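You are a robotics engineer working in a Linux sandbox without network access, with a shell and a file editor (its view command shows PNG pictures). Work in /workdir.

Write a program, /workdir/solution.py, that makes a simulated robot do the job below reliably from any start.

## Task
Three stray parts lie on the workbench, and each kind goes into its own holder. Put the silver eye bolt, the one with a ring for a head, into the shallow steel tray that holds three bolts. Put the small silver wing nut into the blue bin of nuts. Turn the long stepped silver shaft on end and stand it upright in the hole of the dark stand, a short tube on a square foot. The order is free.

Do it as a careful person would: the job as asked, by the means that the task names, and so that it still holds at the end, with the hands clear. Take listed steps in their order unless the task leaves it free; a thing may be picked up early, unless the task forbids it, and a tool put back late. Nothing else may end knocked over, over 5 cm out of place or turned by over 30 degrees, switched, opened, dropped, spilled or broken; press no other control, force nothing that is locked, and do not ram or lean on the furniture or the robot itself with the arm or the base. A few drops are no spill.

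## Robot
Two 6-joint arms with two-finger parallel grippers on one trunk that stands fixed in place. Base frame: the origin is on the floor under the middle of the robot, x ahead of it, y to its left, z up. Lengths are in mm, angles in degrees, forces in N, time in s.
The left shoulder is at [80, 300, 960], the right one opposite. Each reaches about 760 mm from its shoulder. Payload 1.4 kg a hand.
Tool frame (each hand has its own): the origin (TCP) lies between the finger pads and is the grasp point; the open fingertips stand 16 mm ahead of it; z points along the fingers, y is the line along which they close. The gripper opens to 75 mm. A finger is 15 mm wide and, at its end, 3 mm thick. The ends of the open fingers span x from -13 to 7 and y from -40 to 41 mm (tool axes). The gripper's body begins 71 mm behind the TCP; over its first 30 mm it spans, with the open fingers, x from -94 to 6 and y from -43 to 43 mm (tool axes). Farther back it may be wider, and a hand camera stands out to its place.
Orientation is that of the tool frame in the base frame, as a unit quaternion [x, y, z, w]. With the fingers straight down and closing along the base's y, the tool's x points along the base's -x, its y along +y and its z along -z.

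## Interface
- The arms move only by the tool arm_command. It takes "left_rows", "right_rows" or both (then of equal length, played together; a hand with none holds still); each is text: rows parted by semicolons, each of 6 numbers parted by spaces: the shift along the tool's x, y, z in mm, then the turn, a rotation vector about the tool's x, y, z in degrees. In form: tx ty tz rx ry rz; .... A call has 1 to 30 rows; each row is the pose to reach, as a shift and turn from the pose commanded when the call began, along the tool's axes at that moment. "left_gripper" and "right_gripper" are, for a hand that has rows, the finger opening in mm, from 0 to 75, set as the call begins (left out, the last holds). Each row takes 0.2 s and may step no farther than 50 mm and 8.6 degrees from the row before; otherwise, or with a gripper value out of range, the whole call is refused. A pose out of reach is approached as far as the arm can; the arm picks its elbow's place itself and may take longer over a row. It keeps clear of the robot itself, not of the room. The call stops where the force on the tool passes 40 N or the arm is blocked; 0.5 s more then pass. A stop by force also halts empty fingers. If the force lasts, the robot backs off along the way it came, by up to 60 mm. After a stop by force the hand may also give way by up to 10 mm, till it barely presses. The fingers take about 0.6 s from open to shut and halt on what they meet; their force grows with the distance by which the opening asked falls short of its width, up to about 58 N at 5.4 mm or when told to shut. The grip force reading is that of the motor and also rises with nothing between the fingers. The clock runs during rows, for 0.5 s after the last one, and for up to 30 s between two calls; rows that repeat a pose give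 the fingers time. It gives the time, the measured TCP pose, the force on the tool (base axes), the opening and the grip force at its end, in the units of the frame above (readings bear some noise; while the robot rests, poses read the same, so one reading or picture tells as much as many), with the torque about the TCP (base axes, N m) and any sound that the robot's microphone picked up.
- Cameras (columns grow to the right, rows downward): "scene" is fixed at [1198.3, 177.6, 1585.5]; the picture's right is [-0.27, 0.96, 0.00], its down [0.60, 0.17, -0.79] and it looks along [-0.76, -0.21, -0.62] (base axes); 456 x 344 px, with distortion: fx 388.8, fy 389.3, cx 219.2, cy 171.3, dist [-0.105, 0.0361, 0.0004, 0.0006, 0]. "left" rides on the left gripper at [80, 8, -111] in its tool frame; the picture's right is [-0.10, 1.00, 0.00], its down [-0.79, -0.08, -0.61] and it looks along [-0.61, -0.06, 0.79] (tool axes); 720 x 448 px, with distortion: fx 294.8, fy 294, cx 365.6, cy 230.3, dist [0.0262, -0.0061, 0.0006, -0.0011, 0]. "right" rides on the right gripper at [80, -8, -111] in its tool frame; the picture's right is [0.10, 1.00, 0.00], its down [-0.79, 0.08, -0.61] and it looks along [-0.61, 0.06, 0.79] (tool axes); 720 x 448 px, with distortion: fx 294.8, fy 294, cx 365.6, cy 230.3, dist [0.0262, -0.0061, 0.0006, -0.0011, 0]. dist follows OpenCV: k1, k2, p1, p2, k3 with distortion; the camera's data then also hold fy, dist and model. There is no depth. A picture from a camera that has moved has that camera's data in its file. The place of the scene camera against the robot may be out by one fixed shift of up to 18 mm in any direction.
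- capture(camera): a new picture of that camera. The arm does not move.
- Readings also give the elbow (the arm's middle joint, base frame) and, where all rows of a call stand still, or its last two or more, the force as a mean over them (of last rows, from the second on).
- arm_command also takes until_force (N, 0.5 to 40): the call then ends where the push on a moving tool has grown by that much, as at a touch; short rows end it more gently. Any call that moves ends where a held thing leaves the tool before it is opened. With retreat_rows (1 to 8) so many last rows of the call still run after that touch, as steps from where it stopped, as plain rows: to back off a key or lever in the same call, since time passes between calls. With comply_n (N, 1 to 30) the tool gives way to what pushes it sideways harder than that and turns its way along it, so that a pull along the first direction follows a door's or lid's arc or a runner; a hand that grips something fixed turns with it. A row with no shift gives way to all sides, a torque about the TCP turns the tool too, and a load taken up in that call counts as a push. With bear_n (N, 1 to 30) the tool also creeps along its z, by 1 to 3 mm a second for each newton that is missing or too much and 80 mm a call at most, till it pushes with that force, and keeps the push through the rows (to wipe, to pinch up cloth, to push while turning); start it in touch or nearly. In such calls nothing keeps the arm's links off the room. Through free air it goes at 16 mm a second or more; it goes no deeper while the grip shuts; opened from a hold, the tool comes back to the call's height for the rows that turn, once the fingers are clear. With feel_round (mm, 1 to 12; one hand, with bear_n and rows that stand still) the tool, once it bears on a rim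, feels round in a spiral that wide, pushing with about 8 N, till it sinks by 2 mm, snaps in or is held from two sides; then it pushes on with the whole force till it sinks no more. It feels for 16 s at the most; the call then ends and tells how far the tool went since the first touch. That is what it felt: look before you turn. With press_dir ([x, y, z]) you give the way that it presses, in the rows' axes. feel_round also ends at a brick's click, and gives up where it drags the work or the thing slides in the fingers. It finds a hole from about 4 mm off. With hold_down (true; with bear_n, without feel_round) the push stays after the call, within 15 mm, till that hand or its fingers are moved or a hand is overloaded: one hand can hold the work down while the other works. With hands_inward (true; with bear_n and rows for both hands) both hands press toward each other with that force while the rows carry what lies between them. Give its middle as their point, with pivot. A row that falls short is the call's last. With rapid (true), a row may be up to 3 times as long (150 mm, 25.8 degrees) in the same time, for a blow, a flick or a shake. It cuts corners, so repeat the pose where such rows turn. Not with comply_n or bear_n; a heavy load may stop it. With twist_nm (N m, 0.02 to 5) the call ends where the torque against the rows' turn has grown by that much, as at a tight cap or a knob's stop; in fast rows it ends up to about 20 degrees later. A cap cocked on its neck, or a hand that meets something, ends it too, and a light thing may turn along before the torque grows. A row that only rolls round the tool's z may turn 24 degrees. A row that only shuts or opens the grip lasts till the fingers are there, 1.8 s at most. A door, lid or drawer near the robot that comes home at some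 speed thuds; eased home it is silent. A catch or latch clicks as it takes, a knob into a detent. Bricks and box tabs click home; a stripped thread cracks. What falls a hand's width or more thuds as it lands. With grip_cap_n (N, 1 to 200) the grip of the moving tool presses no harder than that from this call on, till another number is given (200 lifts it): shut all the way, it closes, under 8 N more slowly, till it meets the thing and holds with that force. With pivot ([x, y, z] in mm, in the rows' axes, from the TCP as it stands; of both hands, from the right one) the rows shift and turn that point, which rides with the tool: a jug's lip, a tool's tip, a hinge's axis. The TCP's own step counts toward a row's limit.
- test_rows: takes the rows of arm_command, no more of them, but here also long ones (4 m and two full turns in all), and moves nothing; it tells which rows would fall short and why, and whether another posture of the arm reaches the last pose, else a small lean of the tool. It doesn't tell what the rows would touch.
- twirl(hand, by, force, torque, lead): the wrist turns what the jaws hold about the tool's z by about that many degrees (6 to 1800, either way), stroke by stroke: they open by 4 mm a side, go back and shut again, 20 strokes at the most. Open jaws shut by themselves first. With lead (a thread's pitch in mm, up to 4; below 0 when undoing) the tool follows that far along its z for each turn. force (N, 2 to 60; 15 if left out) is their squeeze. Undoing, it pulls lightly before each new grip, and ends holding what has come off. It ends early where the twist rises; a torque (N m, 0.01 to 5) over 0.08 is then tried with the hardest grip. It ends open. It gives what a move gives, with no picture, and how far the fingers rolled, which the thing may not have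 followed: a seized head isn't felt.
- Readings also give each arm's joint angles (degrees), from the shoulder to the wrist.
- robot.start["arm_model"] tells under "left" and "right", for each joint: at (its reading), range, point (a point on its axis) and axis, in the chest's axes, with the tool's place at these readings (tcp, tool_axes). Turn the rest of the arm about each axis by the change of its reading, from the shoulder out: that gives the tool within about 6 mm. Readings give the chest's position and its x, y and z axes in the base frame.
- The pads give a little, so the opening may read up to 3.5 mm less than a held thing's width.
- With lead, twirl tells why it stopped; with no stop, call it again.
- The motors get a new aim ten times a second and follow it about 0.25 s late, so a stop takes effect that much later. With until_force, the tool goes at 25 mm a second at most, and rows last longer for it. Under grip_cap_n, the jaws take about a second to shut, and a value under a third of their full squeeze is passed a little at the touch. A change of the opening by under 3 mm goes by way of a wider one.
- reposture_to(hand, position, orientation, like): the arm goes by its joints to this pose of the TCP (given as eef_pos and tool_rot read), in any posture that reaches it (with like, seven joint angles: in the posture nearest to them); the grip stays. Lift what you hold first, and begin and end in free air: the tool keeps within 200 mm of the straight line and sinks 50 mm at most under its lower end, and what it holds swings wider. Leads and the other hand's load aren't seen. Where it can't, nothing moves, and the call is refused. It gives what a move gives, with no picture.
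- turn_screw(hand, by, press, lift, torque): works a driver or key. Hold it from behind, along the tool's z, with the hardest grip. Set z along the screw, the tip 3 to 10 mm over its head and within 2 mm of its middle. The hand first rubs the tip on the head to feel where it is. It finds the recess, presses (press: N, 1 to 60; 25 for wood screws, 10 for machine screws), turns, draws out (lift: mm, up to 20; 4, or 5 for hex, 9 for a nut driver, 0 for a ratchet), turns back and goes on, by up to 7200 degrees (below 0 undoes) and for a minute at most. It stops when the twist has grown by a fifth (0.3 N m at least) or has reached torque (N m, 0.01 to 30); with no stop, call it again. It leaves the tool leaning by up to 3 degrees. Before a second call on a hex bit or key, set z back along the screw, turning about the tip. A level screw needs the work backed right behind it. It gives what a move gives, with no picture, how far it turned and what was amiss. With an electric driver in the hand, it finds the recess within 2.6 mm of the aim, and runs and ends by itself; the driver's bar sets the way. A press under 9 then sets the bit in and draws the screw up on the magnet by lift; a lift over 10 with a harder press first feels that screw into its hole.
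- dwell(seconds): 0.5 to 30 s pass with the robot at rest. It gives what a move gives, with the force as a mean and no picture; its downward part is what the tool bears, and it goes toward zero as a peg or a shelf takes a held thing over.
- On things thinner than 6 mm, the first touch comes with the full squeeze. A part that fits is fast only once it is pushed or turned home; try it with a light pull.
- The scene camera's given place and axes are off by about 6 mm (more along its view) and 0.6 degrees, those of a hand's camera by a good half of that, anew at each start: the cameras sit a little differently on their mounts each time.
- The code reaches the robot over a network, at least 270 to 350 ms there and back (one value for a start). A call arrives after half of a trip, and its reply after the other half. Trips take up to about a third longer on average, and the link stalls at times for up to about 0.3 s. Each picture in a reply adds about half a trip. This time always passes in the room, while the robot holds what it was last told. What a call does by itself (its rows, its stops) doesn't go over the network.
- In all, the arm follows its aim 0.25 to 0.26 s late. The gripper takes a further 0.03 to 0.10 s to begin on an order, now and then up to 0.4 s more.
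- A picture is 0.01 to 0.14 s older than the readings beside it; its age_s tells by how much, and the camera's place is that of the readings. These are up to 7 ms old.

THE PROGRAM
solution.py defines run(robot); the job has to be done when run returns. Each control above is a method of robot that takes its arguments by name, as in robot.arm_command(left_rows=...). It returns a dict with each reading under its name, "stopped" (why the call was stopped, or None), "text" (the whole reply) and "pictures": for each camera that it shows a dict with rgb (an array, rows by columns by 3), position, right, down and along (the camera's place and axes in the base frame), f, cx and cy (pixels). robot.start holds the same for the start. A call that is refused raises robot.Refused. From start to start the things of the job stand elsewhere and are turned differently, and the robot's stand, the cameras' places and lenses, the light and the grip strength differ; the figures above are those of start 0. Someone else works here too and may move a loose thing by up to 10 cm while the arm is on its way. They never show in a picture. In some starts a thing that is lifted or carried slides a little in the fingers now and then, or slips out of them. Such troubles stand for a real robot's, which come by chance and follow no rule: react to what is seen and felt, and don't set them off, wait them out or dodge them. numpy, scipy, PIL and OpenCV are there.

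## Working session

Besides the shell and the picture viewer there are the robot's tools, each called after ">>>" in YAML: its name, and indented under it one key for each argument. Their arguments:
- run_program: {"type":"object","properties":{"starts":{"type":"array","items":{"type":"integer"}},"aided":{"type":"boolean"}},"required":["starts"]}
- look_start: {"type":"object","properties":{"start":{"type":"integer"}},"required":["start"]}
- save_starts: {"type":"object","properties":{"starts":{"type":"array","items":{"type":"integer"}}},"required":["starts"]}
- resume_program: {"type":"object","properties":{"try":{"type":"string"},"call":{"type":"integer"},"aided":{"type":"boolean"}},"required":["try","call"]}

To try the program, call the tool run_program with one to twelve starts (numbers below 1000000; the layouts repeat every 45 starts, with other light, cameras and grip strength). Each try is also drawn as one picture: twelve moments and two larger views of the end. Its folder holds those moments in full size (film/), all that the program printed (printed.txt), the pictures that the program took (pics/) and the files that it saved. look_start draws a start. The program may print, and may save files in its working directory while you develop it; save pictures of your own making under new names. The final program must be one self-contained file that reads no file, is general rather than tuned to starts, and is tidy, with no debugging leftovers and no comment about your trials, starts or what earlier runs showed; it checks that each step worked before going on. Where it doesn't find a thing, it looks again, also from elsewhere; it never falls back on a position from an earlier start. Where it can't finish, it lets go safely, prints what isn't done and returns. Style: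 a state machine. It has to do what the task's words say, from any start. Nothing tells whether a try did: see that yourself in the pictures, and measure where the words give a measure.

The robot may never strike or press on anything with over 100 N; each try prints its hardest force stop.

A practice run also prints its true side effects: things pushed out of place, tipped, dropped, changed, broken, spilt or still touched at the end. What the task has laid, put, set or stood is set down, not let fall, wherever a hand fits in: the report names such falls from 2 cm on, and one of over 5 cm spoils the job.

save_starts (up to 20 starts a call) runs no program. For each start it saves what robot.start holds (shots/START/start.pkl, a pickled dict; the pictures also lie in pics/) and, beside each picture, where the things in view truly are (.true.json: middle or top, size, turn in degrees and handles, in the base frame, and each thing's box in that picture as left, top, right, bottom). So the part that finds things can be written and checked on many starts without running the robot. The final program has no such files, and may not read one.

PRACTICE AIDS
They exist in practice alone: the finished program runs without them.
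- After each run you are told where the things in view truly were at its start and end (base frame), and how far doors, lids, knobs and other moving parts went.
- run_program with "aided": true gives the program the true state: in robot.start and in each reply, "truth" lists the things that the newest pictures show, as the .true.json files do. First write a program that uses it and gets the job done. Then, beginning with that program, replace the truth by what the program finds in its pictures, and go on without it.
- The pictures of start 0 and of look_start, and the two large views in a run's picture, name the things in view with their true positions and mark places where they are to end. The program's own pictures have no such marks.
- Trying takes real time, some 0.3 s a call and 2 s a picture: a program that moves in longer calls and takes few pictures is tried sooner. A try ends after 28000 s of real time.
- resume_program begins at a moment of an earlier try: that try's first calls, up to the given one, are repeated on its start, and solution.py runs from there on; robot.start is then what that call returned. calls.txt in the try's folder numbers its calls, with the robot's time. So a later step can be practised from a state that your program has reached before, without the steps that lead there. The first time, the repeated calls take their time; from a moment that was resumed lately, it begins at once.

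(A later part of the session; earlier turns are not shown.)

```bash
cd /workdir && cat src/40_things.py src/25_shapes.py
```

```text
# ---------------------------------------------------------------- finding things

SEARCHED = (430, 920, -500, 420)
BLURS = (3.5, 1.6, 0.7)


@dataclass(eq=False)
class Thing:
    shape: Shape
    pose: Frame
    match: float = 0.0
    views: tuple = ()

    @property
    def centre(self):
        return self.pose.place(np.array([self.shape.centre], float))[..., 0, :]

    @property
    def balls(self):
        return self.pose.place(self.shape.balls[:, :3]), self.shape.balls[:, 3]

    def at(self, frame):
        """The thing, whose pose is given in a frame, in the base frame."""
        return Thing(self.shape, frame @ self.pose)

    def distance(self, points):
        return self.shape.distance((points - self.pose.origin) @ self.pose.axes)

    def beside(self, points):
        """Signed distance of points from the thing as seen from above."""
        return self.distance(points * (1, 1, 0) + (0, 0, BENCH + self.shape.levels[0][1]))

    def hides(self, points, eye):
        return self.shape.hides(*((place - self.pose.origin) @ self.pose.axes for place in (points, eye)))


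@lru_cache(maxsize=10)
def materials(view):
    """For each pixel: how unlike the bench it is, and how like each colour of the things."""
    colour = np.log(blur(view.rgb.astype(np.float32), 0.7) + 8)
    tone = np.dstack([colour.mean(-1), colour[..., 0] - colour[..., 2], np.ones(view.wood.shape, np.float32)])
    known = cv2.resize(tone * view.wood[..., None], None, fx=0.25, fy=0.25, interpolation=cv2.INTER_AREA)
    bench = cv2.resize(blur(known, 7) + 1e-3 * known.mean((0, 1)) + 1e-9, tuple(view.size))
    darker, cooler = (bench[..., i] / bench[..., 2] - tone[..., i] for i in (0, 1))
    glare = cv2.morphologyEx((view.rgb.min(-1) > 215).astype(np.uint8), cv2.MORPH_OPEN, np.ones((7, 7), np.uint8))
    strange = np.clip(np.hypot(darker / 0.4, cooler / 0.2) * 1.5 - 0.5, 0, 1) * (1 - glare)
    strange = cv2.morphologyEx(strange, cv2.MORPH_CLOSE, np.ones((3, 3), np.uint8))
    blue = np.clip((-tone[..., 1] - 0.25) / 0.2, 0, 1)
    grey = (1 - blue) * np.clip((0.2 + cooler) / 0.15, 0, 1)
    images = {"strange": strange, "blue": blue, "steel": grey * np.clip((1.9 - darker) / 0.5, 0, 1),
              "dark": grey * np.clip((darker - 0.5) / 0.3, 0, 1)}
    return {name: (1 + 254 * image).astype(np.uint8) * (view.depth == 255) for name, image in images.items()}


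@lru_cache(maxsize=10)
def edge_fields(view):
    """The picture's edges as unit vectors of twice their normal's angle, for each of BLURS."""
    colour = np.log(blur(view.rgb.astype(np.float32), 0.7) + 12)
    tone = np.dstack([colour.mean(-1), colour[..., 0] - colour[..., 2]])
    across, down = cv2.Sobel(tone, -1, 1, 0, scale=1 / 8), cv2.Sobel(tone, -1, 0, 1, scale=1 / 8)
    field = np.dstack([(across ** 2 - down ** 2).sum(-1), (2 * across * down).sum(-1)])
    field /= cv2.dilate(length(field), np.ones((3, 3), np.uint8))[..., None] + 0.04 ** 2
    return [(np.tanh(blur(field, sigma) * max(1, 0.7 * sigma)) * 127).astype(np.int8) for sigma in BLURS]


def contour(thing, view, others=()):
    """The points of a thing's outline that a view sees, in the thing's frame; their normals; the share seen."""
    eye = (view.camera.origin - thing.pose.origin) @ thing.pose.axes
    places, along, radius = np.split(thing.shape.outline, [3, 6], 1)
    normal = np.cross(along, places - eye)
    points = places + normal / length(normal)[:, None] * radius
    facing = ~thing.shape.hides(points, eye)
    points, along = points[facing], along[facing]
    placed = thing.pose.place(points)
    shown = view.shows(placed)
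    for other in others:
        shown &= ~other.hides(placed, view.camera.origin)
    step = view.project(thing.pose.place(points + along)[shown]) - view.project(placed[shown])
    angle = 2 * np.arctan2(step[:, 0], -step[:, 1])
    return points[shown], np.stack([np.cos(angle), np.sin(angle)], -1) * length(step)[:, None], shown.mean()


def slide(pose, change):
    """A pose moved in the plane of the bench by x, y and yaw."""
    return Frame(pose.origin + change * (1, 1, 0), turn(2, change[..., 2]) @ pose.axes)


def fit(thing, views, others=(), stages=(0, 1, 2), move=slide, spread=None):
    """Moves a thing till its outline lies on the edges in the views; match tells how well it does in the best two."""
    views = tuple(view for view in views if contour(thing, view, others)[2] > 0.3)
    spread = np.array([6, 6, 480 / max(thing.shape.reach, 30)] if spread is None else spread)
    count = len(spread)
    for stage in stages:
        probes = move(thing.pose, np.vstack([np.zeros(count), np.eye(count)]))
        terms = []
        for view in views:
            points, normals = contour(thing, view, others)[:2]
            pixels = view.project(probes.place(points)).astype(np.float32).reshape(count + 1, -1)
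            if len(points) > 5:
                field = edge_fields(view)[stage].astype(np.float32)
                terms.append((field, pixels[0], pixels[1:] - pixels[0], normals.ravel().astype(np.float32) / 127))
        if not terms:
            return Thing(thing.shape, thing.pose)
        sizes = np.array([length(term[3].reshape(-1, 2)).sum() * 127 for term in terms])

        def responses(changes):
            return np.array([
                cv2.remap(field, (start + changes.astype(np.float32) @ slope).reshape(len(changes), -1, 2), None,
                          cv2.INTER_LINEAR).reshape(len(changes), -1) @ normals for field, start, slope, normals in terms])

        def cost(changes):
            return 0.002 * ((changes / spread) ** 2).sum(-1) - responses(changes).sum(0) / sizes.sum()

        tries = np.stack(table(*[np.linspace(-1, 1, 5 if count == 3 else 3)] * count), -1) * spread / 2.5 ** stage
        change = evolve(cost, tries, spread / 2.5 ** stage / 2, count, 4, 15)[0]
        match = np.sort(responses(change[None])[:, 0] / sizes)[-2:].mean()
        thing = Thing(thing.shape, move(thing.pose, change), float(match), views)
    return thing


def leant(pose, change):
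    """The upright shaft's pose, shifted by x, y and z and leant about its foot."""
    change = np.concatenate([change, 0 * change[..., :1]], -1)
    return (pose @ SHAFT_FOOT).nudged(change) @ SHAFT_FOOT.inverse()


def fit_upright(shaft, views):
    return fit(shaft, views, (), (0, 1, 2), leant, (5, 5, 5, 2, 2))


def fit_held(held, tool, views, shifts, angles):
    """The best match for a part that may have slid along the tool's x and z and turned about its y."""
    def slip(pose, change):
        x, z, angle = np.moveaxis(change, -1, 0)
        return tool @ Frame(np.stack([x, 0 * x, z], -1), turn(1, angle)) @ tool.inverse() @ pose

    starts = [Thing(held.shape, slip(tool @ held.pose, change)) for change in np.stack(table(shifts, 0, angles), -1)]
    found = sorted((fit(part, views, (), (0,), slip, (8, 8, 6)) for part in starts), key=lambda part: -part.match)
    return max((fit(part, views, (), (1, 2), slip, (8, 8, 6)) for part in found[:4]), key=lambda part: part.match)


def anchored(view, thing):
    """A copy of a view whose camera is moved so that it sees a thing exactly at its known place."""
    view = copy.copy(view)
    view.camera = thing.pose @ fit(thing, [view], (), (1, 2)).pose.inverse() @ view.camera
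    return view


def candidates(shape, views, others, area, count=16):
    """Places where no view sees wood through a thing but some do around it, each with its score."""
    step = 3.0 if shape.reach > 60 else 2.0
    reach = np.arange(-int(shape.reach / step) - 5, int(shape.reach / step) + 6) * step
    yaws = np.arange(0, shape.period, np.clip(600 / shape.reach, 6, 20))
    points = bench_grid(area, step)
    score = np.zeros((len(yaws),) + points.shape[:2], np.float32)
    for level, section in shape.levels:
        points[..., 2] = BENCH + level
        strange, colour = (np.array([view.sample(materials(view)[name], points) for view in views])
                           for name in ("strange", shape.colour))
        solid = (strange.sum(0, np.float32) / 255 / np.maximum((strange > 0).sum(0, np.float32), 1)) ** 2
        free = np.ones_like(solid)
        for other in others:
            free *= other.beside(points) > 3
        body, around = solid * colour.max(0) / 255 * free, solid * free
        for sheet, yaw in zip(score, yaws):
            x, y = np.meshgrid(reach, reach, indexing="ij")
            gap = shape.distance(np.stack([x, y, np.full_like(x, section)], -1) @ turn(2, yaw))
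            inside, band = gap <= 0, (gap > 2) & (gap < 9)
            sheet += cv2.filter2D(body, -1, inside / inside.sum(), borderType=cv2.BORDER_CONSTANT)
            sheet -= cv2.filter2D(around, -1, band / band.sum())
    found = []
    for _ in range(count):
        k, i, j = np.unravel_index(score.argmax(), score.shape)
        if score[k, i, j] < 0.15 * len(shape.levels):
            break
        found.append((Thing(shape, on_bench(*points[i, j, :2], yaws[k])), score[k, i, j] / len(shape.levels)))
        alike = abs((yaws - yaws[k] + shape.period / 2) % shape.period - shape.period / 2) < 25
        near = int(max(8, shape.reach / 5) / step)
        score[alike, max(i - near, 0):i + near + 1, max(j - near, 0):j + near + 1] = 0
    return found


def find(shapes, views, others, area, bench=None):
    """The best match for a thing in an area, clear of the others and, if that is known, on the bench; or None."""
    def ranked(found):
        found = [(thing, score) for thing, score in found
                 if all(np.mean(other.beside(thing.balls[0]) < 0) < 0.15 for other in others)
                 and (bench is None or bench.margin(thing.centre[None, None]) > 0)]
        return sorted(found, key=lambda pair: -pair[0].match - 0.3 * pair[1])

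    found = ranked((fit(thing, views, (), (0, 1)), score)
                   for shape in shapes for thing, score in candidates(shape, views, others, area))
    found = ranked((fit(thing, views, others, (1, 2)), score) for thing, score in found[:4])
    return found[0][0] if found and found[0][0].match > found[0][0].shape.least_match else None


def scan(shape, box, views, count):
    """The best matches for a shape on the floor of the tray or bin, found by trying it all over."""
    x, y = table(*[np.arange(11 - half, half - 9, 3) for half in box.shape.floor[:2]])
    yaws = np.arange(0, shape.period, np.clip(450 / shape.reach, 10, 20))
    poses = box.pose @ Frame(np.c_[x, y, x * 0 + box.shape.floor[2]], turn(2, yaws)[:, None])
    middles = Thing(shape, poses[0]).centre
    views = [view for view in views if view.arm is not None]
    score, weight = np.zeros(poses.origin.shape[:2]), 0.3
    for view in views:
        seen = view.shows(middles) & ~box.hides(middles, view.camera.origin)
        if seen.any():
            field = edge_fields(view)[1].astype(np.float32) / 127
            seen = seen * 250 / length(view.camera.origin - box.pose.origin)
            weight += seen
            typical = np.flatnonzero(seen)[length(middles[seen > 0] - middles[seen > 0].mean(0)).argmin()]
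            for sheet, row in zip(score, poses):
                points, normals = contour(Thing(shape, row[typical]), view)[:2]
                if len(points) > 5:
                    sheet += (view.sample(field, row.place(points)) * normals).sum((1, 2)) / length(normals).sum() * seen
    places, radii = Thing(shape, box.pose.inverse() @ poses).balls
    score *= (abs(places[..., :2]) + radii[:, None] < box.shape.floor[:2]).all((-1, -2)) / weight
    found = []
    while len(found) < count and score.max() > 0.05:
        best = np.unravel_index(score.argmax(), score.shape)
        found.append(fit(Thing(shape, poses[best]), views, [box], (1, 2)))
        score[:, Thing(shape, poses[best]).distance(middles) < 9] = 0
    return sorted(found, key=lambda thing: -thing.match)


def contents(box, views):
    shape, most = CONTENTS[box.shape]
    return [thing for thing in scan(shape, box, views, most + 3)[:most] if thing.match > shape.least_match]


class Bench:
    """How far each place is from the bench's edge and from things of no known shape."""

    STEP = 4

    def __init__(self, views, things):
        points = bench_grid(SEARCHED, self.STEP)
        strange = np.array([view.sample(materials(view)["strange"], points) for view in views])
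        for image, view in zip(strange, views):
            for thing in things:
                image[thing.hides(points, view.camera.origin)] = 0
        free = ((strange > 0) & (strange < 128)).sum(0) >= np.maximum(0.4 * (strange > 0).sum(0), 1)
        for thing in things:
            free |= thing.beside(points) < 14
        free = cv2.morphologyEx(free.astype(np.uint8), cv2.MORPH_CLOSE, np.ones((5, 5), np.uint8))
        free = cv2.copyMakeBorder(free, 1, 1, 1, 1, cv2.BORDER_CONSTANT, value=0)
        inner, outer = (cv2.distanceTransform(mask, cv2.DIST_L2, 5) for mask in (free, 1 - free))
        self.room = (inner - outer) * self.STEP

    def margin(self, points):
        cells = ((points[..., 1::-1] - SEARCHED[2::-2]) / self.STEP + 1).astype(np.float32)
        return cv2.remap(self.room, cells, None, cv2.INTER_LINEAR, borderMode=cv2.BORDER_REPLICATE)
# ---------------------------------------------------------------- shapes

def block(low, high):
    """A box between two corners, as a solid: its frame, half sizes and corner radius."""
    return Frame(np.add(low, high) / 2), np.subtract(high, low) / 2, 0.0


def drum(start, end, radius):
    """A cylinder whose axis lies in the plane y = 0, as a solid."""
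    along = np.subtract(end, start)
    frame = Frame(np.add(start, end) / 2, turn(1, np.degrees(np.arctan2(along[0], along[2]))))
    return frame, np.array([radius, radius, length(along) / 2]), radius


def wire(corners, radius=0.0, step=6.0):
    """Outline points along a line through the corners: place, direction and radius of each."""
    corners = np.asarray(corners, float)
    run = np.r_[0, np.cumsum(length(np.diff(corners, axis=0)))]
    stops = np.linspace(0, run[-1], max(2, round(run[-1] / step)) + 1)
    points = np.stack([np.interp(stops, run, column) for column in corners.T], -1)
    along = np.diff(points, axis=0)
    rows = np.c_[points[:-1] + along / 2, along / length(along)[:, None], np.full(len(along), radius)]
    return np.vstack([rows, rows * (1, 1, 1, -1, -1, -1, 1)]) if radius else rows


def oval(middle, first, second):
    angle = np.linspace(0, 2 * np.pi, 49)[:, None]
    return middle + np.cos(angle) * first + np.sin(angle) * second


def level_ring(x, z, radius):
    return oval((x, 0, z), (radius, 0, 0), (0, radius, 0))


def rectangle(x, y, z):
    return [(x, y, z), (-x, y, z), (-x, -y, z), (x, -y, z), (x, y, z)]


def open_box(x, y, height, wall, front):
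    return [block((-x, -y, 0), (x, y, wall)), block((-x, -y, 0), (x, wall - y, front)),
            block((-x, y - wall, 0), (x, y, height)), block((-x, -y, 0), (wall - x, y, height)),
            block((x - wall, -y, 0), (x, y, height))]


@dataclass(eq=False)
class Shape:
    """A thing in its own frame, whose origin lies on the bench when the thing rests there.

    Each of the levels pairs a height above the bench with the cross-section that shows there.
    """
    name: str
    solids: list
    outline: np.ndarray
    colour: str
    period: int
    levels: tuple
    centre: tuple = (0, 0, 0)
    weight: float = 0.0
    least_match: float = 0.2

    @cached_property
    def reach(self):
        return length(self.outline[:, :3]).max() + self.outline[:, 6].max()

    @property
    def floor(self):
        """Half length, half width and height of a box's floor."""
        return self.solids[0][1] * (1, 1, 2)

    @cached_property
    def balls(self):
        rows = np.unique(self.outline[:, [0, 1, 2, 6]], axis=0)
        return rows[np.linspace(0, len(rows) - 1, min(len(rows), 36)).astype(int)]

    def distance(self, points):
        """Signed distance of points, given in the shape's frame, from its solids."""
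        nearest = np.inf
        for frame, half, radius in self.solids:
            beyond = abs((points - frame.origin) @ frame.axes) - half
            a, b, c = beyond[..., 0] + radius, beyond[..., 1] + radius, beyond[..., 2]
            flat = np.hypot(np.maximum(a, 0), np.maximum(b, 0)) + np.minimum(np.maximum(a, b), 0) - radius
            gap = np.hypot(np.maximum(flat, 0), np.maximum(c, 0)) + np.minimum(np.maximum(flat, c), 0)
            nearest = np.minimum(nearest, gap)
        return nearest

    def hides(self, points, eye):
        """Whether the solids stand between each point and the eye, all in the shape's frame."""
        hidden = np.zeros(points.shape[:-1], bool)
        for frame, half, radius in self.solids:
            inner = half - np.minimum(half / 2, 1) - (0.2 * radius, 0.2 * radius, 0)
            start, ray = (points - frame.origin) @ frame.axes, (eye - points) @ frame.axes + 1e-9
            enter, leave = (-np.sign(ray) * inner - start) / ray, (np.sign(ray) * inner - start) / ray
            hidden |= np.maximum(enter.max(-1), 0) < np.minimum(leave.min(-1), 1)
        return hidden

    def toppled(self, frame):
        """The same thing at rest in another way."""
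        outline = np.c_[frame.place(self.outline[:, :3]), self.outline[:, 3:6] @ frame.axes.T, self.outline[:, 6]]
        solids = [(frame @ own, half, radius) for own, half, radius in self.solids]
        return Shape(self.name, solids, outline, self.colour, 360, self.levels, frame.place(np.array([self.centre]))[0])


SHAFT_STEPS = ((95, 42.5, 12.5), (42.5, -27, 16), (-27, -95, 12.5))
SHAFT = Shape(
    "shaft", [drum((a, 0, 16), (b, 0, 16), r) for a, b, r in SHAFT_STEPS],
    np.vstack([wire([(a, 0, 16), (b, 0, 16)], r, 8) for a, b, r in SHAFT_STEPS]
              + [wire(oval((x, 0, 16), (0, r, 0), (0, 0, r)), step=5)
                 for x, r in ((95, 11.5), (42.5, 16), (-27, 16), (-65, 12.5), (-95, 11.5))]),
    "steel", 360, ((16, 16),), (2.6, 0, 16), 8.7, 0.18)
SHAFT_FOOT = Frame((95, 0, 16))
BOLT = Shape(
    "eye bolt", [drum((-26.3, 0, 0), (-26.3, 0, 8), 16.2), drum((-12, 0, 4), (42.5, 0, 4), 4)],
    np.vstack([wire(level_ring(-26.3, 4, 12.6), 3.7, 4), wire([(-9, 0, 4), (42.5, 0, 4)], 4.1, 4),
               wire(oval((42.5, 0, 4), (0, 3.5, 0), (0, 0, 3.5)), step=2)]),
    "steel", 360, ((4, 4),), (-7.5, 0, 4))
NUT = Shape(
    "wing nut", [drum((0, 0, 0), (0, 0, 10), 6.5)] + [drum((5 * s, 0, 6), (17.5 * s, 0, 18), 2.5) for s in (1, -1)],
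    np.vstack([wire([(0, 0, 1), (0, 0, 8)], 7, 2), wire(level_ring(0, 0, 6.7), step=2), wire(level_ring(0, 9.2, 3.8), step=2)]
              + [wire(oval((12 * s, 0, 12), (5.5 * s, 0, 5.5), (-3 * s, 0, 3.1))[np.r_[32:49, :17]], step=2) for s in (1, -1)]),
    "steel", 180, ((5, 5),), (0, 0, 7))
TOPPLED_NUT = NUT.toppled(Frame((0, 7, 7), turn(0, 100)))
TRAY = Shape(
    "tray", open_box(75, 50, 28, 2, 28),
    np.vstack([wire(rectangle(73, 49, 28), step=8), wire(rectangle(70, 47, 2), step=8)]),
    "steel", 180, ((28, 1),))
BIN = Shape(
    "bin", open_box(74, 116, 125, 4, 68),
    np.vstack([wire([(71, 115, 0), (-71, 115, 0), (-71, -113, 0), (71, -113, 0), (71, 115, 0)], step=14),
               wire([(-73, -115, 68), (73, -115, 68)], step=8),
               wire([(-71, -113, 0), (-73, -113, 125), (-73, 116, 125), (73, 116, 125), (73, -113, 125), (71, -113, 0)], step=10)]
              + [wire([(71 * s, 115, 0), (73 * s, 116, 125)], step=10) for s in (1, -1)]),
    "blue", 360, ((2, 2),))
STAND = Shape(
    "stand", [block((-40, -40, 0), (40, 40, 8)), drum((0, 0, 0), (0, 0, 48), 24)],
    np.vstack([wire(rectangle(39, 39, z)) for z in (0, 7)] + [wire([(0, 0, 8), (0, 0, 47.5)], 23.5, 4)]
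              + [wire(level_ring(0, 47.5, r), step=4) for r in (23.5, 13.8)]),
    "dark", 90, ((4, 4), (40, 40)))
FLANGE_BOLT = Shape(
    "bolt", [drum((-19.5, 0, 10), (-13, 0, 9), 9.5), drum((-13, 0, 9), (20, 0, 5), 5)],
    np.vstack([wire([(-19.5, 0, 10), (-13, 0, 9)], 8.7, 2), wire([(-11, 0, 9), (20, 0, 5)], 4.7, 6),
               wire([(-4, 0, 11.5), (20, 0, 8.5)], step=3)]
              + [wire(oval((x, 0, z), (0, r, 0), (r / 7, 0, r)), step=3)
                 for x, z, r in ((-19.5, 10, 8.5), (-13, 9, 8.7), (20, 5, 4.5))]),
    "steel", 360, ((7, 7),), (0, 0, 8), least_match=0.1)
HEX_NUT = Shape(
    "nut", [drum((0, 0, 0), (0, 0, 8), 9.5)],
    np.vstack([wire(level_ring(0, z, r), step=3) for z, r in ((0, 9), (8, 8.7), (8, 4.7))]),
    "steel", 1, ((4, 4),), (0, 0, 4))
CONTENTS = {TRAY: (FLANGE_BOLT, 3), BIN: (HEX_NUT, 10)}
```

```bash
cd /workdir && cat dev/ed.py dev/lg dev/st dev/proxy.py && ls tries 2>/dev/null | tail -8; ls; for r in $(ls -d runs/* 2>/dev/null | tail -12); do echo $r; done
```

```text
import glob
def path(p): return glob.glob(f'/workdir/src/{p}*.py')[0] if p[0].isdigit() else p
def sub(p,a,b,n=1):
    p=path(p); s=open(p).read(); assert a in s,(p,a); open(p,'w').write(s.replace(a,b) if n==0 else s.replace(a,b,n))
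def between(p,a,b,new):
    p=path(p); s=open(p).read(); i=s.index(a); j=s.index(b,i) if b else len(s); open(p,'w').write(s[:i]+new+s[j:])
#!/bin/bash
# lg RUN [from-regex] : compact log
sed -E 's/ \{\}//; s/ cpu 0\.[0-9]//; s/arm_c //; s/ F \[[^]]*\]//; s/ t [0-9.]+//; s/repos l n 1/p/; s/\[ +/[/g; s/ +/ /g; s/(left|right)_gripper/g/' /workdir/runs/$1/calls.log | cut -c1-${W:-170}
#!/bin/bash
# st RUN [regex]: decisions only
W=${W:-150} /workdir/dev/lg $1 | grep -E "^>|REFUSED|stopped|heard" | grep -vE "^> (near|touch|confirm|peek|place|drag|STATE (rise|survey|choose|approach|grasp|lift|lay|align))" | grep -E "${2:-.}"
import pickle,time,sys,numpy as np
class Proxy:
    def __init__(s,robot):
        s.r=robot; s.start=robot.start; s.Refused=robot.Refused; s.LOG=[('start',{},robot.start)]; s.f=open('calls.log','w'); s.t=time.time(); s.base=0; s.known={}
    def count(s): return s.base+len(s.LOG)-1
    def note(s,*a):
        with np.printoptions(precision=1,suppress=True,linewidth=200): print(*a,file=s.f,flush=True)
    def __getattr__(s,name):
        def call(**k):
            t=time.time()
            try: r=getattr(s.r,name)(**k)
            except s.Refused as e: s.note(name,'REFUSED',e); raise
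            s.LOG.append((name,k,dict(r)))
            h='left' if ('left_rows' in k or k.get('hand')=='left') else 'right'
            if name=='capture': s.note(f'#{s.count()}',name,k['camera'],f'cpu {t-s.t:.1f}',*s.truth(r))
            else:
                extra=[l for l in r['text'].split('\n') if not l.startswith(('time','left_','right_','chest','left joints','right joints'))]
                s.note(f'#{s.count()}',name[:5],h[0],'n',k.get(h+'_rows','').count(';')+1,{a:b for a,b in k.items() if 'rows' not in a and a not in('orientation','like','position','hand')},'t',r.get('time'),f'cpu {t-s.t:.1f}','pos',r.get(h+'_eef_pos'),'F',r.get(h+'_wrist_force'),'w',r.get(h+'_gripper_width'),r.get(h+'_grasp_force'),*extra,*s.truth(r))
            s.t=time.time()
            return r
        return call
    def truth(s,r):
        T=r.get('truth') or []; T=T.get('things',[]) if isinstance(T,dict) else T; out=[]
        for t in T:
            if t['name'] in ('layshaft','shaft stand','eye bolt','wing nut','bolt tray','parts bin'):
                d='|'+t['name'].split()[-1].replace('layshaft','shaft')+' '+' '.join(f'{v:.0f}' for v in t['centre'])+f" y{t['yaw']:.0f} t{t['tilt']:.0f}"
                if s.known.get(t['name'])!=d: out.append(d); s.known[t['name']]=d
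        return out
    def save(s): pickle.dump(s.LOG,open('log.pkl','wb'))
build.py
dev
pics
runs
shots
solution.py
src
start0
view1.py
view2.py
runs/015_start19
runs/015_start26
runs/015_start3
runs/015_start32
runs/016_start32
runs/017_start32
runs/018_start11
runs/018_start17
runs/018_start19
runs/018_start26
runs/018_start3
runs/018_start32
```

```bash
cd /workdir && cat dev/data.py; cat src/30_views.py
```

```text
import sys,pickle,json,os,glob,time; sys.path.insert(0,'/workdir/dev')
from core import *
np.set_printoptions(precision=1,suppress=True,linewidth=200)
NAMES={'eye bolt':'bolt','wing nut':'nut','layshaft':'shaft','bolt tray':'tray','parts bin':'bin','shaft stand':'stand'}
def truth(n,all=False):
    out={}; rest=[]
    for f in sorted(glob.glob(f'/workdir/shots/{n%45}/pics/*.true.json')):
        for t in json.load(open(f))['things']:
            if t['name'] in NAMES: out[NAMES[t['name']]]=(*t['centre'][:2],t['yaw'])
            else: rest.append(t)
    if 'shaft' in out: out['shaft']=(out['shaft'][0],out['shaft'][1],-90)
    return (out,rest) if all else out
def survey(run,upto=None,verbose=False):
    L=pickle.load(open(f'/workdir/runs/{run}/log.pkl','rb')); st=L[0][2]
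    arms={s:Arm(st,s) for s in SIDES}; pic=st['pictures']['scene']; cal=Calibration(arms.values(),View(pic,camera_frame(pic))); last=st; views=[cal.scene]
    for n,k,r in L[1:upto]:
        if n!='capture':
            if 'left_eef_pos' in r: last=r
            continue
        c=k['camera']
        if c=='scene': views.append(View(r['pictures'][c],cal.scene.camera)); continue
        a=arms[c]; q=a.joints(a.read(last)); v=View(r['pictures'][c],a.true_tool(q)@a.seat(),a,q); t=time.time(); cal.add(v,last[c+'_gripper_width']>74); views.append(v)
        if verbose: print(c,v.tied,round(time.time()-t,1))
    for v in views:
        if v.arm is None: v.camera=cal.scene.camera
        elif not v.tied: v.camera=v.arm.true_tool(v.q)@v.arm.seat()
    return cal,views
def cached(run):
    f=f'/tmp/cache_{run}.pkl'
    if not os.path.exists(f):
        cal,views=survey(run); pickle.dump([(v.arm.side if v.arm else 'scene',dict(rgb=v.rgb,f=v.focal[0],fy=v.focal[1],cx=v.middle[0],cy=v.middle[1],dist=v.lens),v.camera.origin.copy(),v.camera.axes.copy(),v.tied,v.arm,v.q) for v in views],open(f,'wb'))
    out=[]
    for s,p,o,a,t,arm,q in pickle.load(open(f,'rb')):
        v=View(p,Frame(o,a),arm,q,[arm.balls(Frame(o,a)@arm.seat().inverse(),75)] if arm else []); v.tied=t; v.name=s; out.append(v)
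    return out
def crop(v,point,mm,px=200,img=None,marks=()):
    """upright, look-at crop"""
    z=np.array(point)-v.camera.origin; d=length(z); z=z/d; x=np.cross(z,UP); x/=length(x); y=np.cross(z,x)
    g=(np.arange(px)-px/2+.5)*mm/px; P=point+g[None,:,None]*x+g[:,None,None]*y
    im=cv2.remap(v.rgb if img is None else img,v.project(P).astype(np.float32),None,cv2.INTER_CUBIC); im=np.ascontiguousarray(im[...,::-1])
    for pts,col in marks:
        r=np.reshape(pts,(-1,3))-v.camera.origin; u=np.c_[r@x,r@y]/(r@z)[:,None]*d*px/mm+px/2
        for a,b in u: cv2.circle(im,(int(a),int(b)),1 if px>250 else 0,col,-1)
    return im
def sees(v,p):
    u=v.project(np.array(p,float)); return 5<u[0]<v.size[0]-5 and 5<u[1]<(v.size[1]-5 if v.arm is None else 300)
def grid(ims,cols,out='/tmp/m.png'):
    ims=list(ims)
    while len(ims)%cols: ims.append(ims[0]*0)
    cv2.imwrite(out,np.vstack([np.hstack(ims[i:i+cols]) for i in range(0,len(ims),cols)]))
SH=dict(bin=BIN,stand=STAND,tray=TRAY,shaft=SHAFT,bolt=BOLT,nut=NUT)
def found(n): return {k:Thing(s,Frame(*p)) for (k,s),p in zip(SH.items(),pickle.load(open('/tmp/found.pkl','rb'))[n])}
def world(n):
    tr,rest=truth(n,True); T={SH[k].name:Thing(SH[k],on_bench(*tr[k])) for k in SH if k in tr}
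    t=T['tray'].pose.origin; T['shaft']=Thing(SHAFT,on_bench(t[0]-91,t[1]-20,-90))
    C=[Thing(FLANGE_BOLT,on_bench(t[0]+a,t[1]+b,0,2)) for a,b in((-19,-27),(-9,0),(1,27))]
    rng=np.random.default_rng(n)
    C+=[Thing(HEX_NUT,T['bin'].pose@Frame((x+rng.uniform(-6,6),y+rng.uniform(-6,6),4))) for x,y in [(a,b) for a in(-45,0,45) for b in(-80,-45,-10)]+[(-45,25)]]
    st=pickle.load(open(f'/workdir/shots/{n}/start.pkl','rb'))
    return T,C,{s:Arm(st,s) for s in SIDES}
def ck(run,pat='*_choose',idx=0):
    import core
    f=sorted(glob.glob(f'/workdir/runs/{run}/ck/{pat}.pkl'))[idx]; d=dict(vars(core)); d.update({'P:'+k:v for k,v in PINCHES.items()}); d['PROXY']=None
    class U(pickle.Unpickler):
        def persistent_load(s,k): return np.load(k)['arr_0'] if k.startswith('/') else d[k]
    return U(open(f,'rb')).load()[0]
def sh(a): return 'None' if a is None else f"<{a.centre[0]:.1f} {a.centre[1]:.1f} y{a.pose.yaw:.0f} m{a.match:.2f} v{len(a.views)}>"
# ---------------------------------------------------------------- pictures and calibration

def camera_frame(picture):
    axes = np.array([picture["right"], picture["down"], picture["along"]]).T
    return Frame(picture["position"], spin(spin_of(axes)))


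def bench_grid(area, step, height=0.0):
    x, y = np.meshgrid(np.arange(area[0], area[1], step), np.arange(area[2], area[3], step), indexing="ij")
    return np.stack([x, y, np.full(x.shape, BENCH + height)], -1).astype(np.float32)


def meet_bench(camera, rays):
    rays = rays @ np.swapaxes(camera.axes, -1, -2)
    origin = camera.origin[..., None, :]
    return origin + rays * (BENCH - origin[..., 2:]) / rays[..., 2:]


class View:
    """A picture, the pose of its camera, what in it the robot covers and what looks like the bench's wood."""

    def __init__(self, picture, camera, arm=None, q=None, robot_balls=()):
        self.camera, self.arm, self.q = camera, arm, q
        self.focal = np.array([picture["f"], picture["fy"]], np.float32)
        self.middle = np.array([picture["cx"], picture["cy"]], np.float32)
        self.lens = [float(value) for value in picture["dist"]]
        self.rgb = np.asarray(picture["rgb"], np.uint8)
        self.size = np.array(self.rgb.shape[1::-1])
        self.tied = False
        self.depth = self.robot_depth(robot_balls)
        self.wood = self.find_wood()

    def pixel(self, rays):
        depth = np.maximum(rays[..., 2], 1e-3)
        x, y = rays[..., 0] / depth, rays[..., 1] / depth
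        square = np.minimum(x * x + y * y, 3.0)
        k1, k2, p1, p2, k3 = self.lens
        gain = 1 + square * (k1 + square * (k2 + square * k3))
        bent = np.stack([x * gain + 2 * p1 * x * y + p2 * (square + 2 * x * x),
                         y * gain + p1 * (square + 2 * y * y) + 2 * p2 * x * y], -1)
        return np.clip(bent * self.focal + self.middle, -3000, 3000)

    def rays_to(self, points):
        return (points - self.camera.origin.astype(points.dtype)) @ self.camera.axes.astype(points.dtype)

    def project(self, points):
        return self.pixel(self.rays_to(points))

    def robot_depth(self, robot_balls):
        """How far the robot is at each pixel, in steps of 5 mm; 255 where it is not in the picture."""
        depth = np.full(self.rgb.shape[:2], 255, np.uint8)
        balls = [(ray, radius) for middles, radii in robot_balls for ray, radius in zip(self.rays_to(middles), radii)]
        for ray, radius in sorted(balls, key=lambda ball: -ball[0][2]):
            if ray[2] > max(radius + 10, 0.5 * length(ray)):
                middle = tuple(int(value) for value in self.pixel(ray))
                cv2.circle(depth, middle, int(radius * self.focal[0] / ray[2]) + 2, min(int(ray[2] / 5), 254), -1)
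        return cv2.morphologyEx(depth, cv2.MORPH_OPEN, np.ones((9, 9), np.uint8))

    def shows(self, points):
        """Whether points lie in the picture and not behind the robot."""
        rays = self.rays_to(points)
        pixels = self.pixel(rays).astype(int)
        inside = np.clip(pixels, 2, self.size - 3)
        depth = self.depth[inside[..., 1], inside[..., 0]]
        return (rays[..., 2] > 0) & (pixels == inside).all(-1) & ((depth == 255) | (rays[..., 2] / 5 < depth))

    def sample(self, image, points):
        """Values of an image at a two-dimensional array of points; zero outside the picture."""
        return cv2.remap(image, self.project(points).astype(np.float32), None, cv2.INTER_LINEAR)

    def find_wood(self):
        colour = np.log(blur(self.rgb.astype(np.float32), 1.0) + 8)
        red, green, blue = cv2.split(colour)
        hue = np.dstack([red - green, green - blue, colour.mean(-1)])
        probe = self.sample(hue, bench_grid(AREA, 8)).reshape(-1, 3)
        probe = probe[(probe[:, 0] + probe[:, 1] > 0.12) & (probe[:, 0] < 0.35) & (probe[:, 2] > 4.5)]
        if len(probe) < 20:
            return np.zeros_like(self.depth)
        usual = np.median(probe, 0)
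        warmth = hue[..., :2] @ usual[:2] / (usual[:2] @ usual[:2])
        tint = hue[..., :2] @ np.array([usual[1], -usual[0]]) / length(usual[:2])
        wood = (warmth > 0.5) & (warmth < 1.8) & (abs(tint) < 0.06) & (hue[..., 2] > usual[2] - 0.9)
        wood = cv2.morphologyEx(wood.astype(np.uint8), cv2.MORPH_CLOSE, np.ones((3, 3), np.uint8))
        wood = cv2.morphologyEx(wood, cv2.MORPH_OPEN, np.ones((7, 7), np.uint8))
        return cv2.erode(wood, np.ones((5, 5), np.uint8), borderValue=0)

    def grain(self, step, sigma):
        """The wood's grain as seen from straight above, and where it is seen."""
        points = bench_grid(AREA, step)
        *colours, wood = cv2.split(self.sample(np.dstack([self.rgb, self.wood]).astype(np.float32), points))
        grey = np.log(sum(colours) / 3 + 8)
        seen = ((wood > 0.99) & (self.camera.origin[2] - BENCH > 0.25 * length(self.rays_to(points))))
        seen = seen.astype(np.float32)
        fine, coarse = (blur(grey * seen, s / step) / (blur(seen, s / step) + 1e-4) for s in (sigma, 4 * sigma))
        return np.tanh((fine - coarse) / 0.04) * seen, seen


def match_patches(first, second, step, half, reach):
    """Bench points of the first grain picture and where they show in the second."""
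    (grain, seen), (other, other_seen) = first, second
    half, reach = int(half / step), int(reach / step)
    other = cv2.copyMakeBorder(other, reach, reach, reach, reach, cv2.BORDER_CONSTANT, value=0) + 1e-4
    box = (2 * half + 1, 2 * half + 1)
    usable = (cv2.blur(seen, box) > 0.65) & (cv2.blur(other_seen, box) > 0.4)
    places = [(i, j) for i in range(half, grain.shape[0] - half, int(18 / step))
              for j in range(half, grain.shape[1] - half, int(18 / step)) if usable[i, j]]
    found = []
    for i, j in places[::len(places) // 160 + 1]:
        window = other[i - half:i + half + 2 * reach + 1, j - half:j + half + 2 * reach + 1]
        score = cv2.matchTemplate(window, grain[i - half:i + half + 1, j - half:j + half + 1], cv2.TM_CCORR_NORMED)
        u, v = np.unravel_index(score.argmax(), score.shape)
        if score[u, v] > 0.4 and 0 < u < 2 * reach and 0 < v < 2 * reach:
            du, dv = ((c - a) / (4 * b - 2 * a - 2 * c + 1e-9) for a, b, c in (score[u - 1:u + 2, v], score[u, v - 1:v + 2]))
            found.append((i, j, i + u + du - reach, j + v + dv - reach))
    found = np.array(found, float).reshape(-1, 2, 2) * step + (AREA[0], AREA[2])
    return found[:, 0].copy(), found[:, 1].copy()


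def tie(view, other, reach):
    """Rays of two views that meet the same bench points, or None if the grain does not match."""
    view = copy.copy(view)
    guess = view.camera
    for step, sigma, half, reach, tolerance in ((2, 2.0, 30, reach, 5.0), (1, 1.5, 20, 10, 2.0), (1, 1.2, 16, 4, 1.2)):
        here, there = match_patches(view.grain(step, sigma), other.grain(step, sigma), step, half, reach)
        if len(here) < 10:
            return None
        if step > 1:
            agree = cv2.estimateAffine2D(here, there, ransacReprojThreshold=tolerance)[1]
        else:
            agree = cv2.findHomography(here, there, cv2.RANSAC, tolerance)[1]
        if agree is None or agree.sum() < 10:
            return None
        here, there = (np.c_[points, np.full(len(points), BENCH)][agree.ravel() > 0] for points in (here, there))
        rays = view.rays_to(here)

        def misfit(change):
            return np.r_[(meet_bench(guess.nudged(change), rays) - there).ravel() * 2 / tolerance,
                         change / (15, 15, 15, 5, 5, 5)]

        view.camera = guess.nudged(least_squares(misfit, np.zeros(6), loss="soft_l1", max_nfev=15).x)
    return (rays, other.rays_to(there)) if len(rays) >= 15 and agree.mean() > 0.5 else None


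FINGERTIPS = np.array([[3.7, -39.6, 16.0], [3.7, 39.6, 16.0]])


def find_fingertips(views):
    """Pixels of the two open fingertips: the tops of what stays dark in all of a hand's pictures."""
    brightest = np.max([blur(view.rgb.max(-1).astype(np.float32), 0.6) for view in views], 0)
    expected = views[0].pixel(views[0].arm.camera.inverse().place(FINGERTIPS))
    tips = []
    for u, v in expected.astype(int):
        window = cv2.resize(brightest[v - 25:v + 45, u - 35:u + 35], None, fx=4, fy=4)
        dark = (window < 1.3 * np.percentile(window, 12) + 22).astype(np.uint8)
        count, labels = cv2.connectedComponents(cv2.morphologyEx(dark, cv2.MORPH_OPEN, np.ones((7, 7), np.uint8)))
        if not labels[-1].any():
            return None
        rows, columns = np.nonzero(labels == 1 + np.bincount(labels[-1])[1:].argmax())
        depth = (rows - rows.min()) / 4
        if not (20 < np.sum(depth < 6) / 16 < 55 and 170 < np.sum(depth < 20) / 16 < 330):
            return None
        tips.append(((columns[depth < 1.5].mean() - 1.5) / 4 + u - 35, (rows.min() - 1.5) / 4 + v - 25))
    apart = np.diff(tips - expected, axis=0)[0]
    return np.array(tips) if abs(apart[0]) < 10 and abs(apart[1]) < 3.5 else None


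class Calibration:
    """Adjusts all camera poses and the arms' errors together, so that the grain agrees."""

    def __init__(self, arms, scene):
        self.arms = list(arms)
        self.scene, self.scene_given = scene, scene.camera
        self.views = [scene]
        self.ties = []

    def add(self, view, fingers_open):
        """Ties a hand's picture to the scene camera's and to those that overlap it most."""
        seen = view.grain(4, 4)[1]
        earlier = sorted(self.views[1:], key=lambda other: -np.sum(seen * other.seen))
        view.seen, view.fingers_open = seen, fingers_open
        settled = sum(other.arm is view.arm for other in earlier) > 1
        for other in earlier[:2] + ([] if settled else [self.scene]):
            rays = tie(view, other, 24 if settled else 70)
            if rays is not None:
                self.ties.append((len(self.views), self.views.index(other), *rays))
                view.tied = True
        if view.tied:
            self.views.append(view)
            own = [other for other in self.views if other.arm is view.arm and other.fingers_open]
            tips = find_fingertips(own) if own and fingers_open else None
            if tips is not None:
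                view.arm.fingertips = tips
            self.adjust()

    def adjust(self):
        count = len(self.views)
        size = len(Arm.USUAL)
        for _ in range(4):
            normal = np.zeros((6 * count + 2 * size,) * 2)
            pull = np.zeros(len(normal))
            for misfit, index, robust in self.terms():
                now = misfit(np.zeros(len(index)))
                slope = np.array([misfit(step) - now for step in np.eye(len(index)) * 1e-3]) * 1e3
                weighted = slope / np.sqrt(1 + (now * robust) ** 2)
                normal[np.ix_(index, index)] += weighted @ slope.T
                pull[index] -= weighted @ now
            change = np.linalg.solve(normal, pull)
            for view, step in zip(self.views, change[:6 * count].reshape(-1, 6)):
                view.camera = view.camera.nudged(step)
            for arm, step in zip(self.arms, change[6 * count:].reshape(2, -1)):
                arm.errors = arm.errors + step
            if abs(change).max() < 0.3:
                break

    def terms(self):
        """Each misfit as a function of a change, the change's place among all, and its robustness."""
        def pose(i):
            return np.arange(6 * i, 6 * i + 6)

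        def errors(arm):
            return 6 * len(self.views) + len(Arm.USUAL) * self.arms.index(arm) + np.arange(len(Arm.USUAL))

        for i, j, rays, other_rays in self.ties:
            def grain(change):
                first, second = self.views[i].camera.nudged(change[:6]), self.views[j].camera.nudged(change[6:])
                here, there = meet_bench(first, rays), meet_bench(second, other_rays)
                far = np.hypot(length(here - first.origin), length(there - second.origin))
                return ((here - there)[:, :2] / (0.002 * far[:, None])).ravel()
            yield grain, np.r_[pose(i), pose(j)], 2.0

        for i, view in enumerate(self.views[1:], 1):
            def carried(change):
                now = view.arm.errors + change[6:]
                camera = view.arm.true_tool(view.q, now) @ view.arm.seat(now)
                return camera.change_to(view.camera.nudged(change[:6])) / (0.9, 0.9, 0.7, 0.12, 0.12, 0.12)
            yield carried, np.r_[pose(i), errors(view.arm)], 0.5

        def fixed(change):
            return self.scene_given.change_to(self.scene.camera.nudged(change)) / (12, 12, 12, 0.6, 0.6, 0.6)
        yield fixed, pose(0), 0.0

        for arm in self.arms:
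            def usual(change):
                misfit = (arm.errors + change - Arm.USUAL) / Arm.SPREAD
                if arm.fingertips is None:
                    return misfit
                view = next(view for view in self.views if view.arm is arm)
                tips = view.pixel(arm.seat(arm.errors + change).inverse().place(FINGERTIPS))
                return np.r_[misfit, (tips - arm.fingertips).ravel() / 0.6]
            yield usual, errors(arm), 0.0
```

```bash
cd /workdir && for r in runs/01[2-8]*; do echo == $r; grep -E "^> (hanging|stand )" $r/calls.log | head -5 | sed -E 's/\[ +/[/g; s/ +/ /g'; done
```

```text
== runs/012_start0
== runs/012_start1
== runs/012_start2
== runs/013_start0
> hanging 0.23 [-0.1 0.8 -4.5 -0.1 0.3 -0. ]
> hanging 0.22 [1. 2.7 1.8 -0.5 0. -0. ]
> hanging 0.24 [-0.5 -1.9 2.2 0. 0. -0. ]
== runs/013_start1
> hanging 0.06 [0.1 -39.3 -1.2 3.2 2.1 -0.1]
== runs/013_start2
> hanging 0.25 [4. -1. -5.7 0.2 -2.1 -0. ]
== runs/014_start0
> hanging 0.30 [-1.9 2.9 -6. 1.1 0.5 -0. ] foot [-2.7 5.4 58.8] [-0.2 0.8]
> hanging 0.30 [-0.3 -1. 0.7 -0.1 -0. -0. ] foot [0.9 -1.1 57.7] [0.1 -0.1]
> hanging 0.31 [-0.1 -0.5 0.3 -0.2 0.1 0. ] foot [0.9 -1.3 57.4] [0.1 -0.3]
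> hanging 0.31 [0.1 -0.4 0. -0.1 -0. -0. ] foot [0.3 -1.4 55.9] [0. -0.4]
> hanging 0.29 [0.5 1.1 1.5 0.6 -0.1 -0. ] foot [-1.2 2.2 61.3] [-0.8 0.6]
== runs/014_start1
> hanging 0.26 [1.6 2. -8.6 0.8 0.2 0. ] foot [2.1 2.9 53.1] [-0.4 0.9]
> hanging 0.26 [0.3 0.1 -0.1 -0.7 0.1 -0. ] foot [-2. -0.3 58.2] [-0.7 -0.5]
> hanging 0.27 [-0.1 -0.5 1. 0.5 -0.2 -0. ] foot [0.9 0.2 52.7] [0.3 0.4]
== runs/014_start19
== runs/014_start32
== runs/015_start11
> stand [168. 14.] 1.89
> hanging 0.30 [-3.1 0. -8.3 0.3 1.2 0. ]
> stand [168.3 8.6] 1.93
== runs/015_start17
> stand [171.2 19.9] 25.77
> stand [169. 18.1] 26.57
> stand [167.4 18.3] 28.78
> stand [170.7 21.1] 30.17
> stand [167.2 18.4] 26.71
== runs/015_start19
> stand [165.2 21. ] 3.06
> hanging 0.29 [-0.2 0.3 -5.1 0.2 0.7 -0. ]
> stand [165.1 14.7] 2.67
> stand [165.4 20.9] 2.86
> hanging 0.28 [0.7 5.1 -5.4 1.1 0.3 0. ]
== runs/015_start26
> stand [187.7 -3.1] 0.00
> hanging 0.30 [-1.6 -1.9 -10.9 1.3 1. -0. ]
> stand [192.4 -6.4] 0.00
== runs/015_start3
> stand [157.2 -6.8] 0.10
> hanging 0.30 [-11.3 5.4 9.7 -0.8 -1.6 0. ]
> stand [157.2 3.2] 36.95
> stand [158.2 -9.2] 0.04
> hanging 0.25 [-10.1 4.7 -7.6 0.1 0.4 0. ]
== runs/015_start32
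== runs/016_start32
== runs/017_start32
== runs/018_start11
> stand [172.8 2.8 0.5] 0.78
> hanging 0.31 [-2.4 0.7 -2. 0.1 0.4 0. ]
> stand [172.7 3.7 1.3] 1.28
== runs/018_start17
> stand [171.6 18.4 5.7] 6.39
> hanging 0.12 [-14.6 5.1 27. -3.1 -0.8 -0. ]
> hanging 0.16 [-25.7 9. -16.3 2.6 9.7 0.1]
> stand [171.1 -7.2 10.7] 199.48
> stand [169. -2.9 6.6] 6.88
== runs/018_start19
> stand [162.1 18.9 0.2] 3.39
> hanging 0.28 [1.3 0.4 -8.3 -0.7 1. -0. ]
> stand [161.5 12.9 0.6] 2.12
== runs/018_start26
> stand [174.7 -0.7 -5.1] 0.00
> hanging 0.24 [-0.6 -2.3 -10.8 1.2 0.9 -0. ]
> stand [201.2 -8.2 -2. ] 0.00
> hanging 0.21 [-28.5 -0.2 -10.6 3.2 -13.3 0.1]
> stand [155.2 -6.4 0.2] 0.11
== runs/018_start3
> stand [164.7 -3. -5.3] 0.00
> hanging 0.23 [-6.4 3.5 -1.4 1.6 -0.4 -0. ]
> stand [164.3 1.5 1.5] 1.04
== runs/018_start32grep: runs/016_start32/calls.log: No such file or directory
grep: runs/017_start32/calls.log: No such file or directory
```

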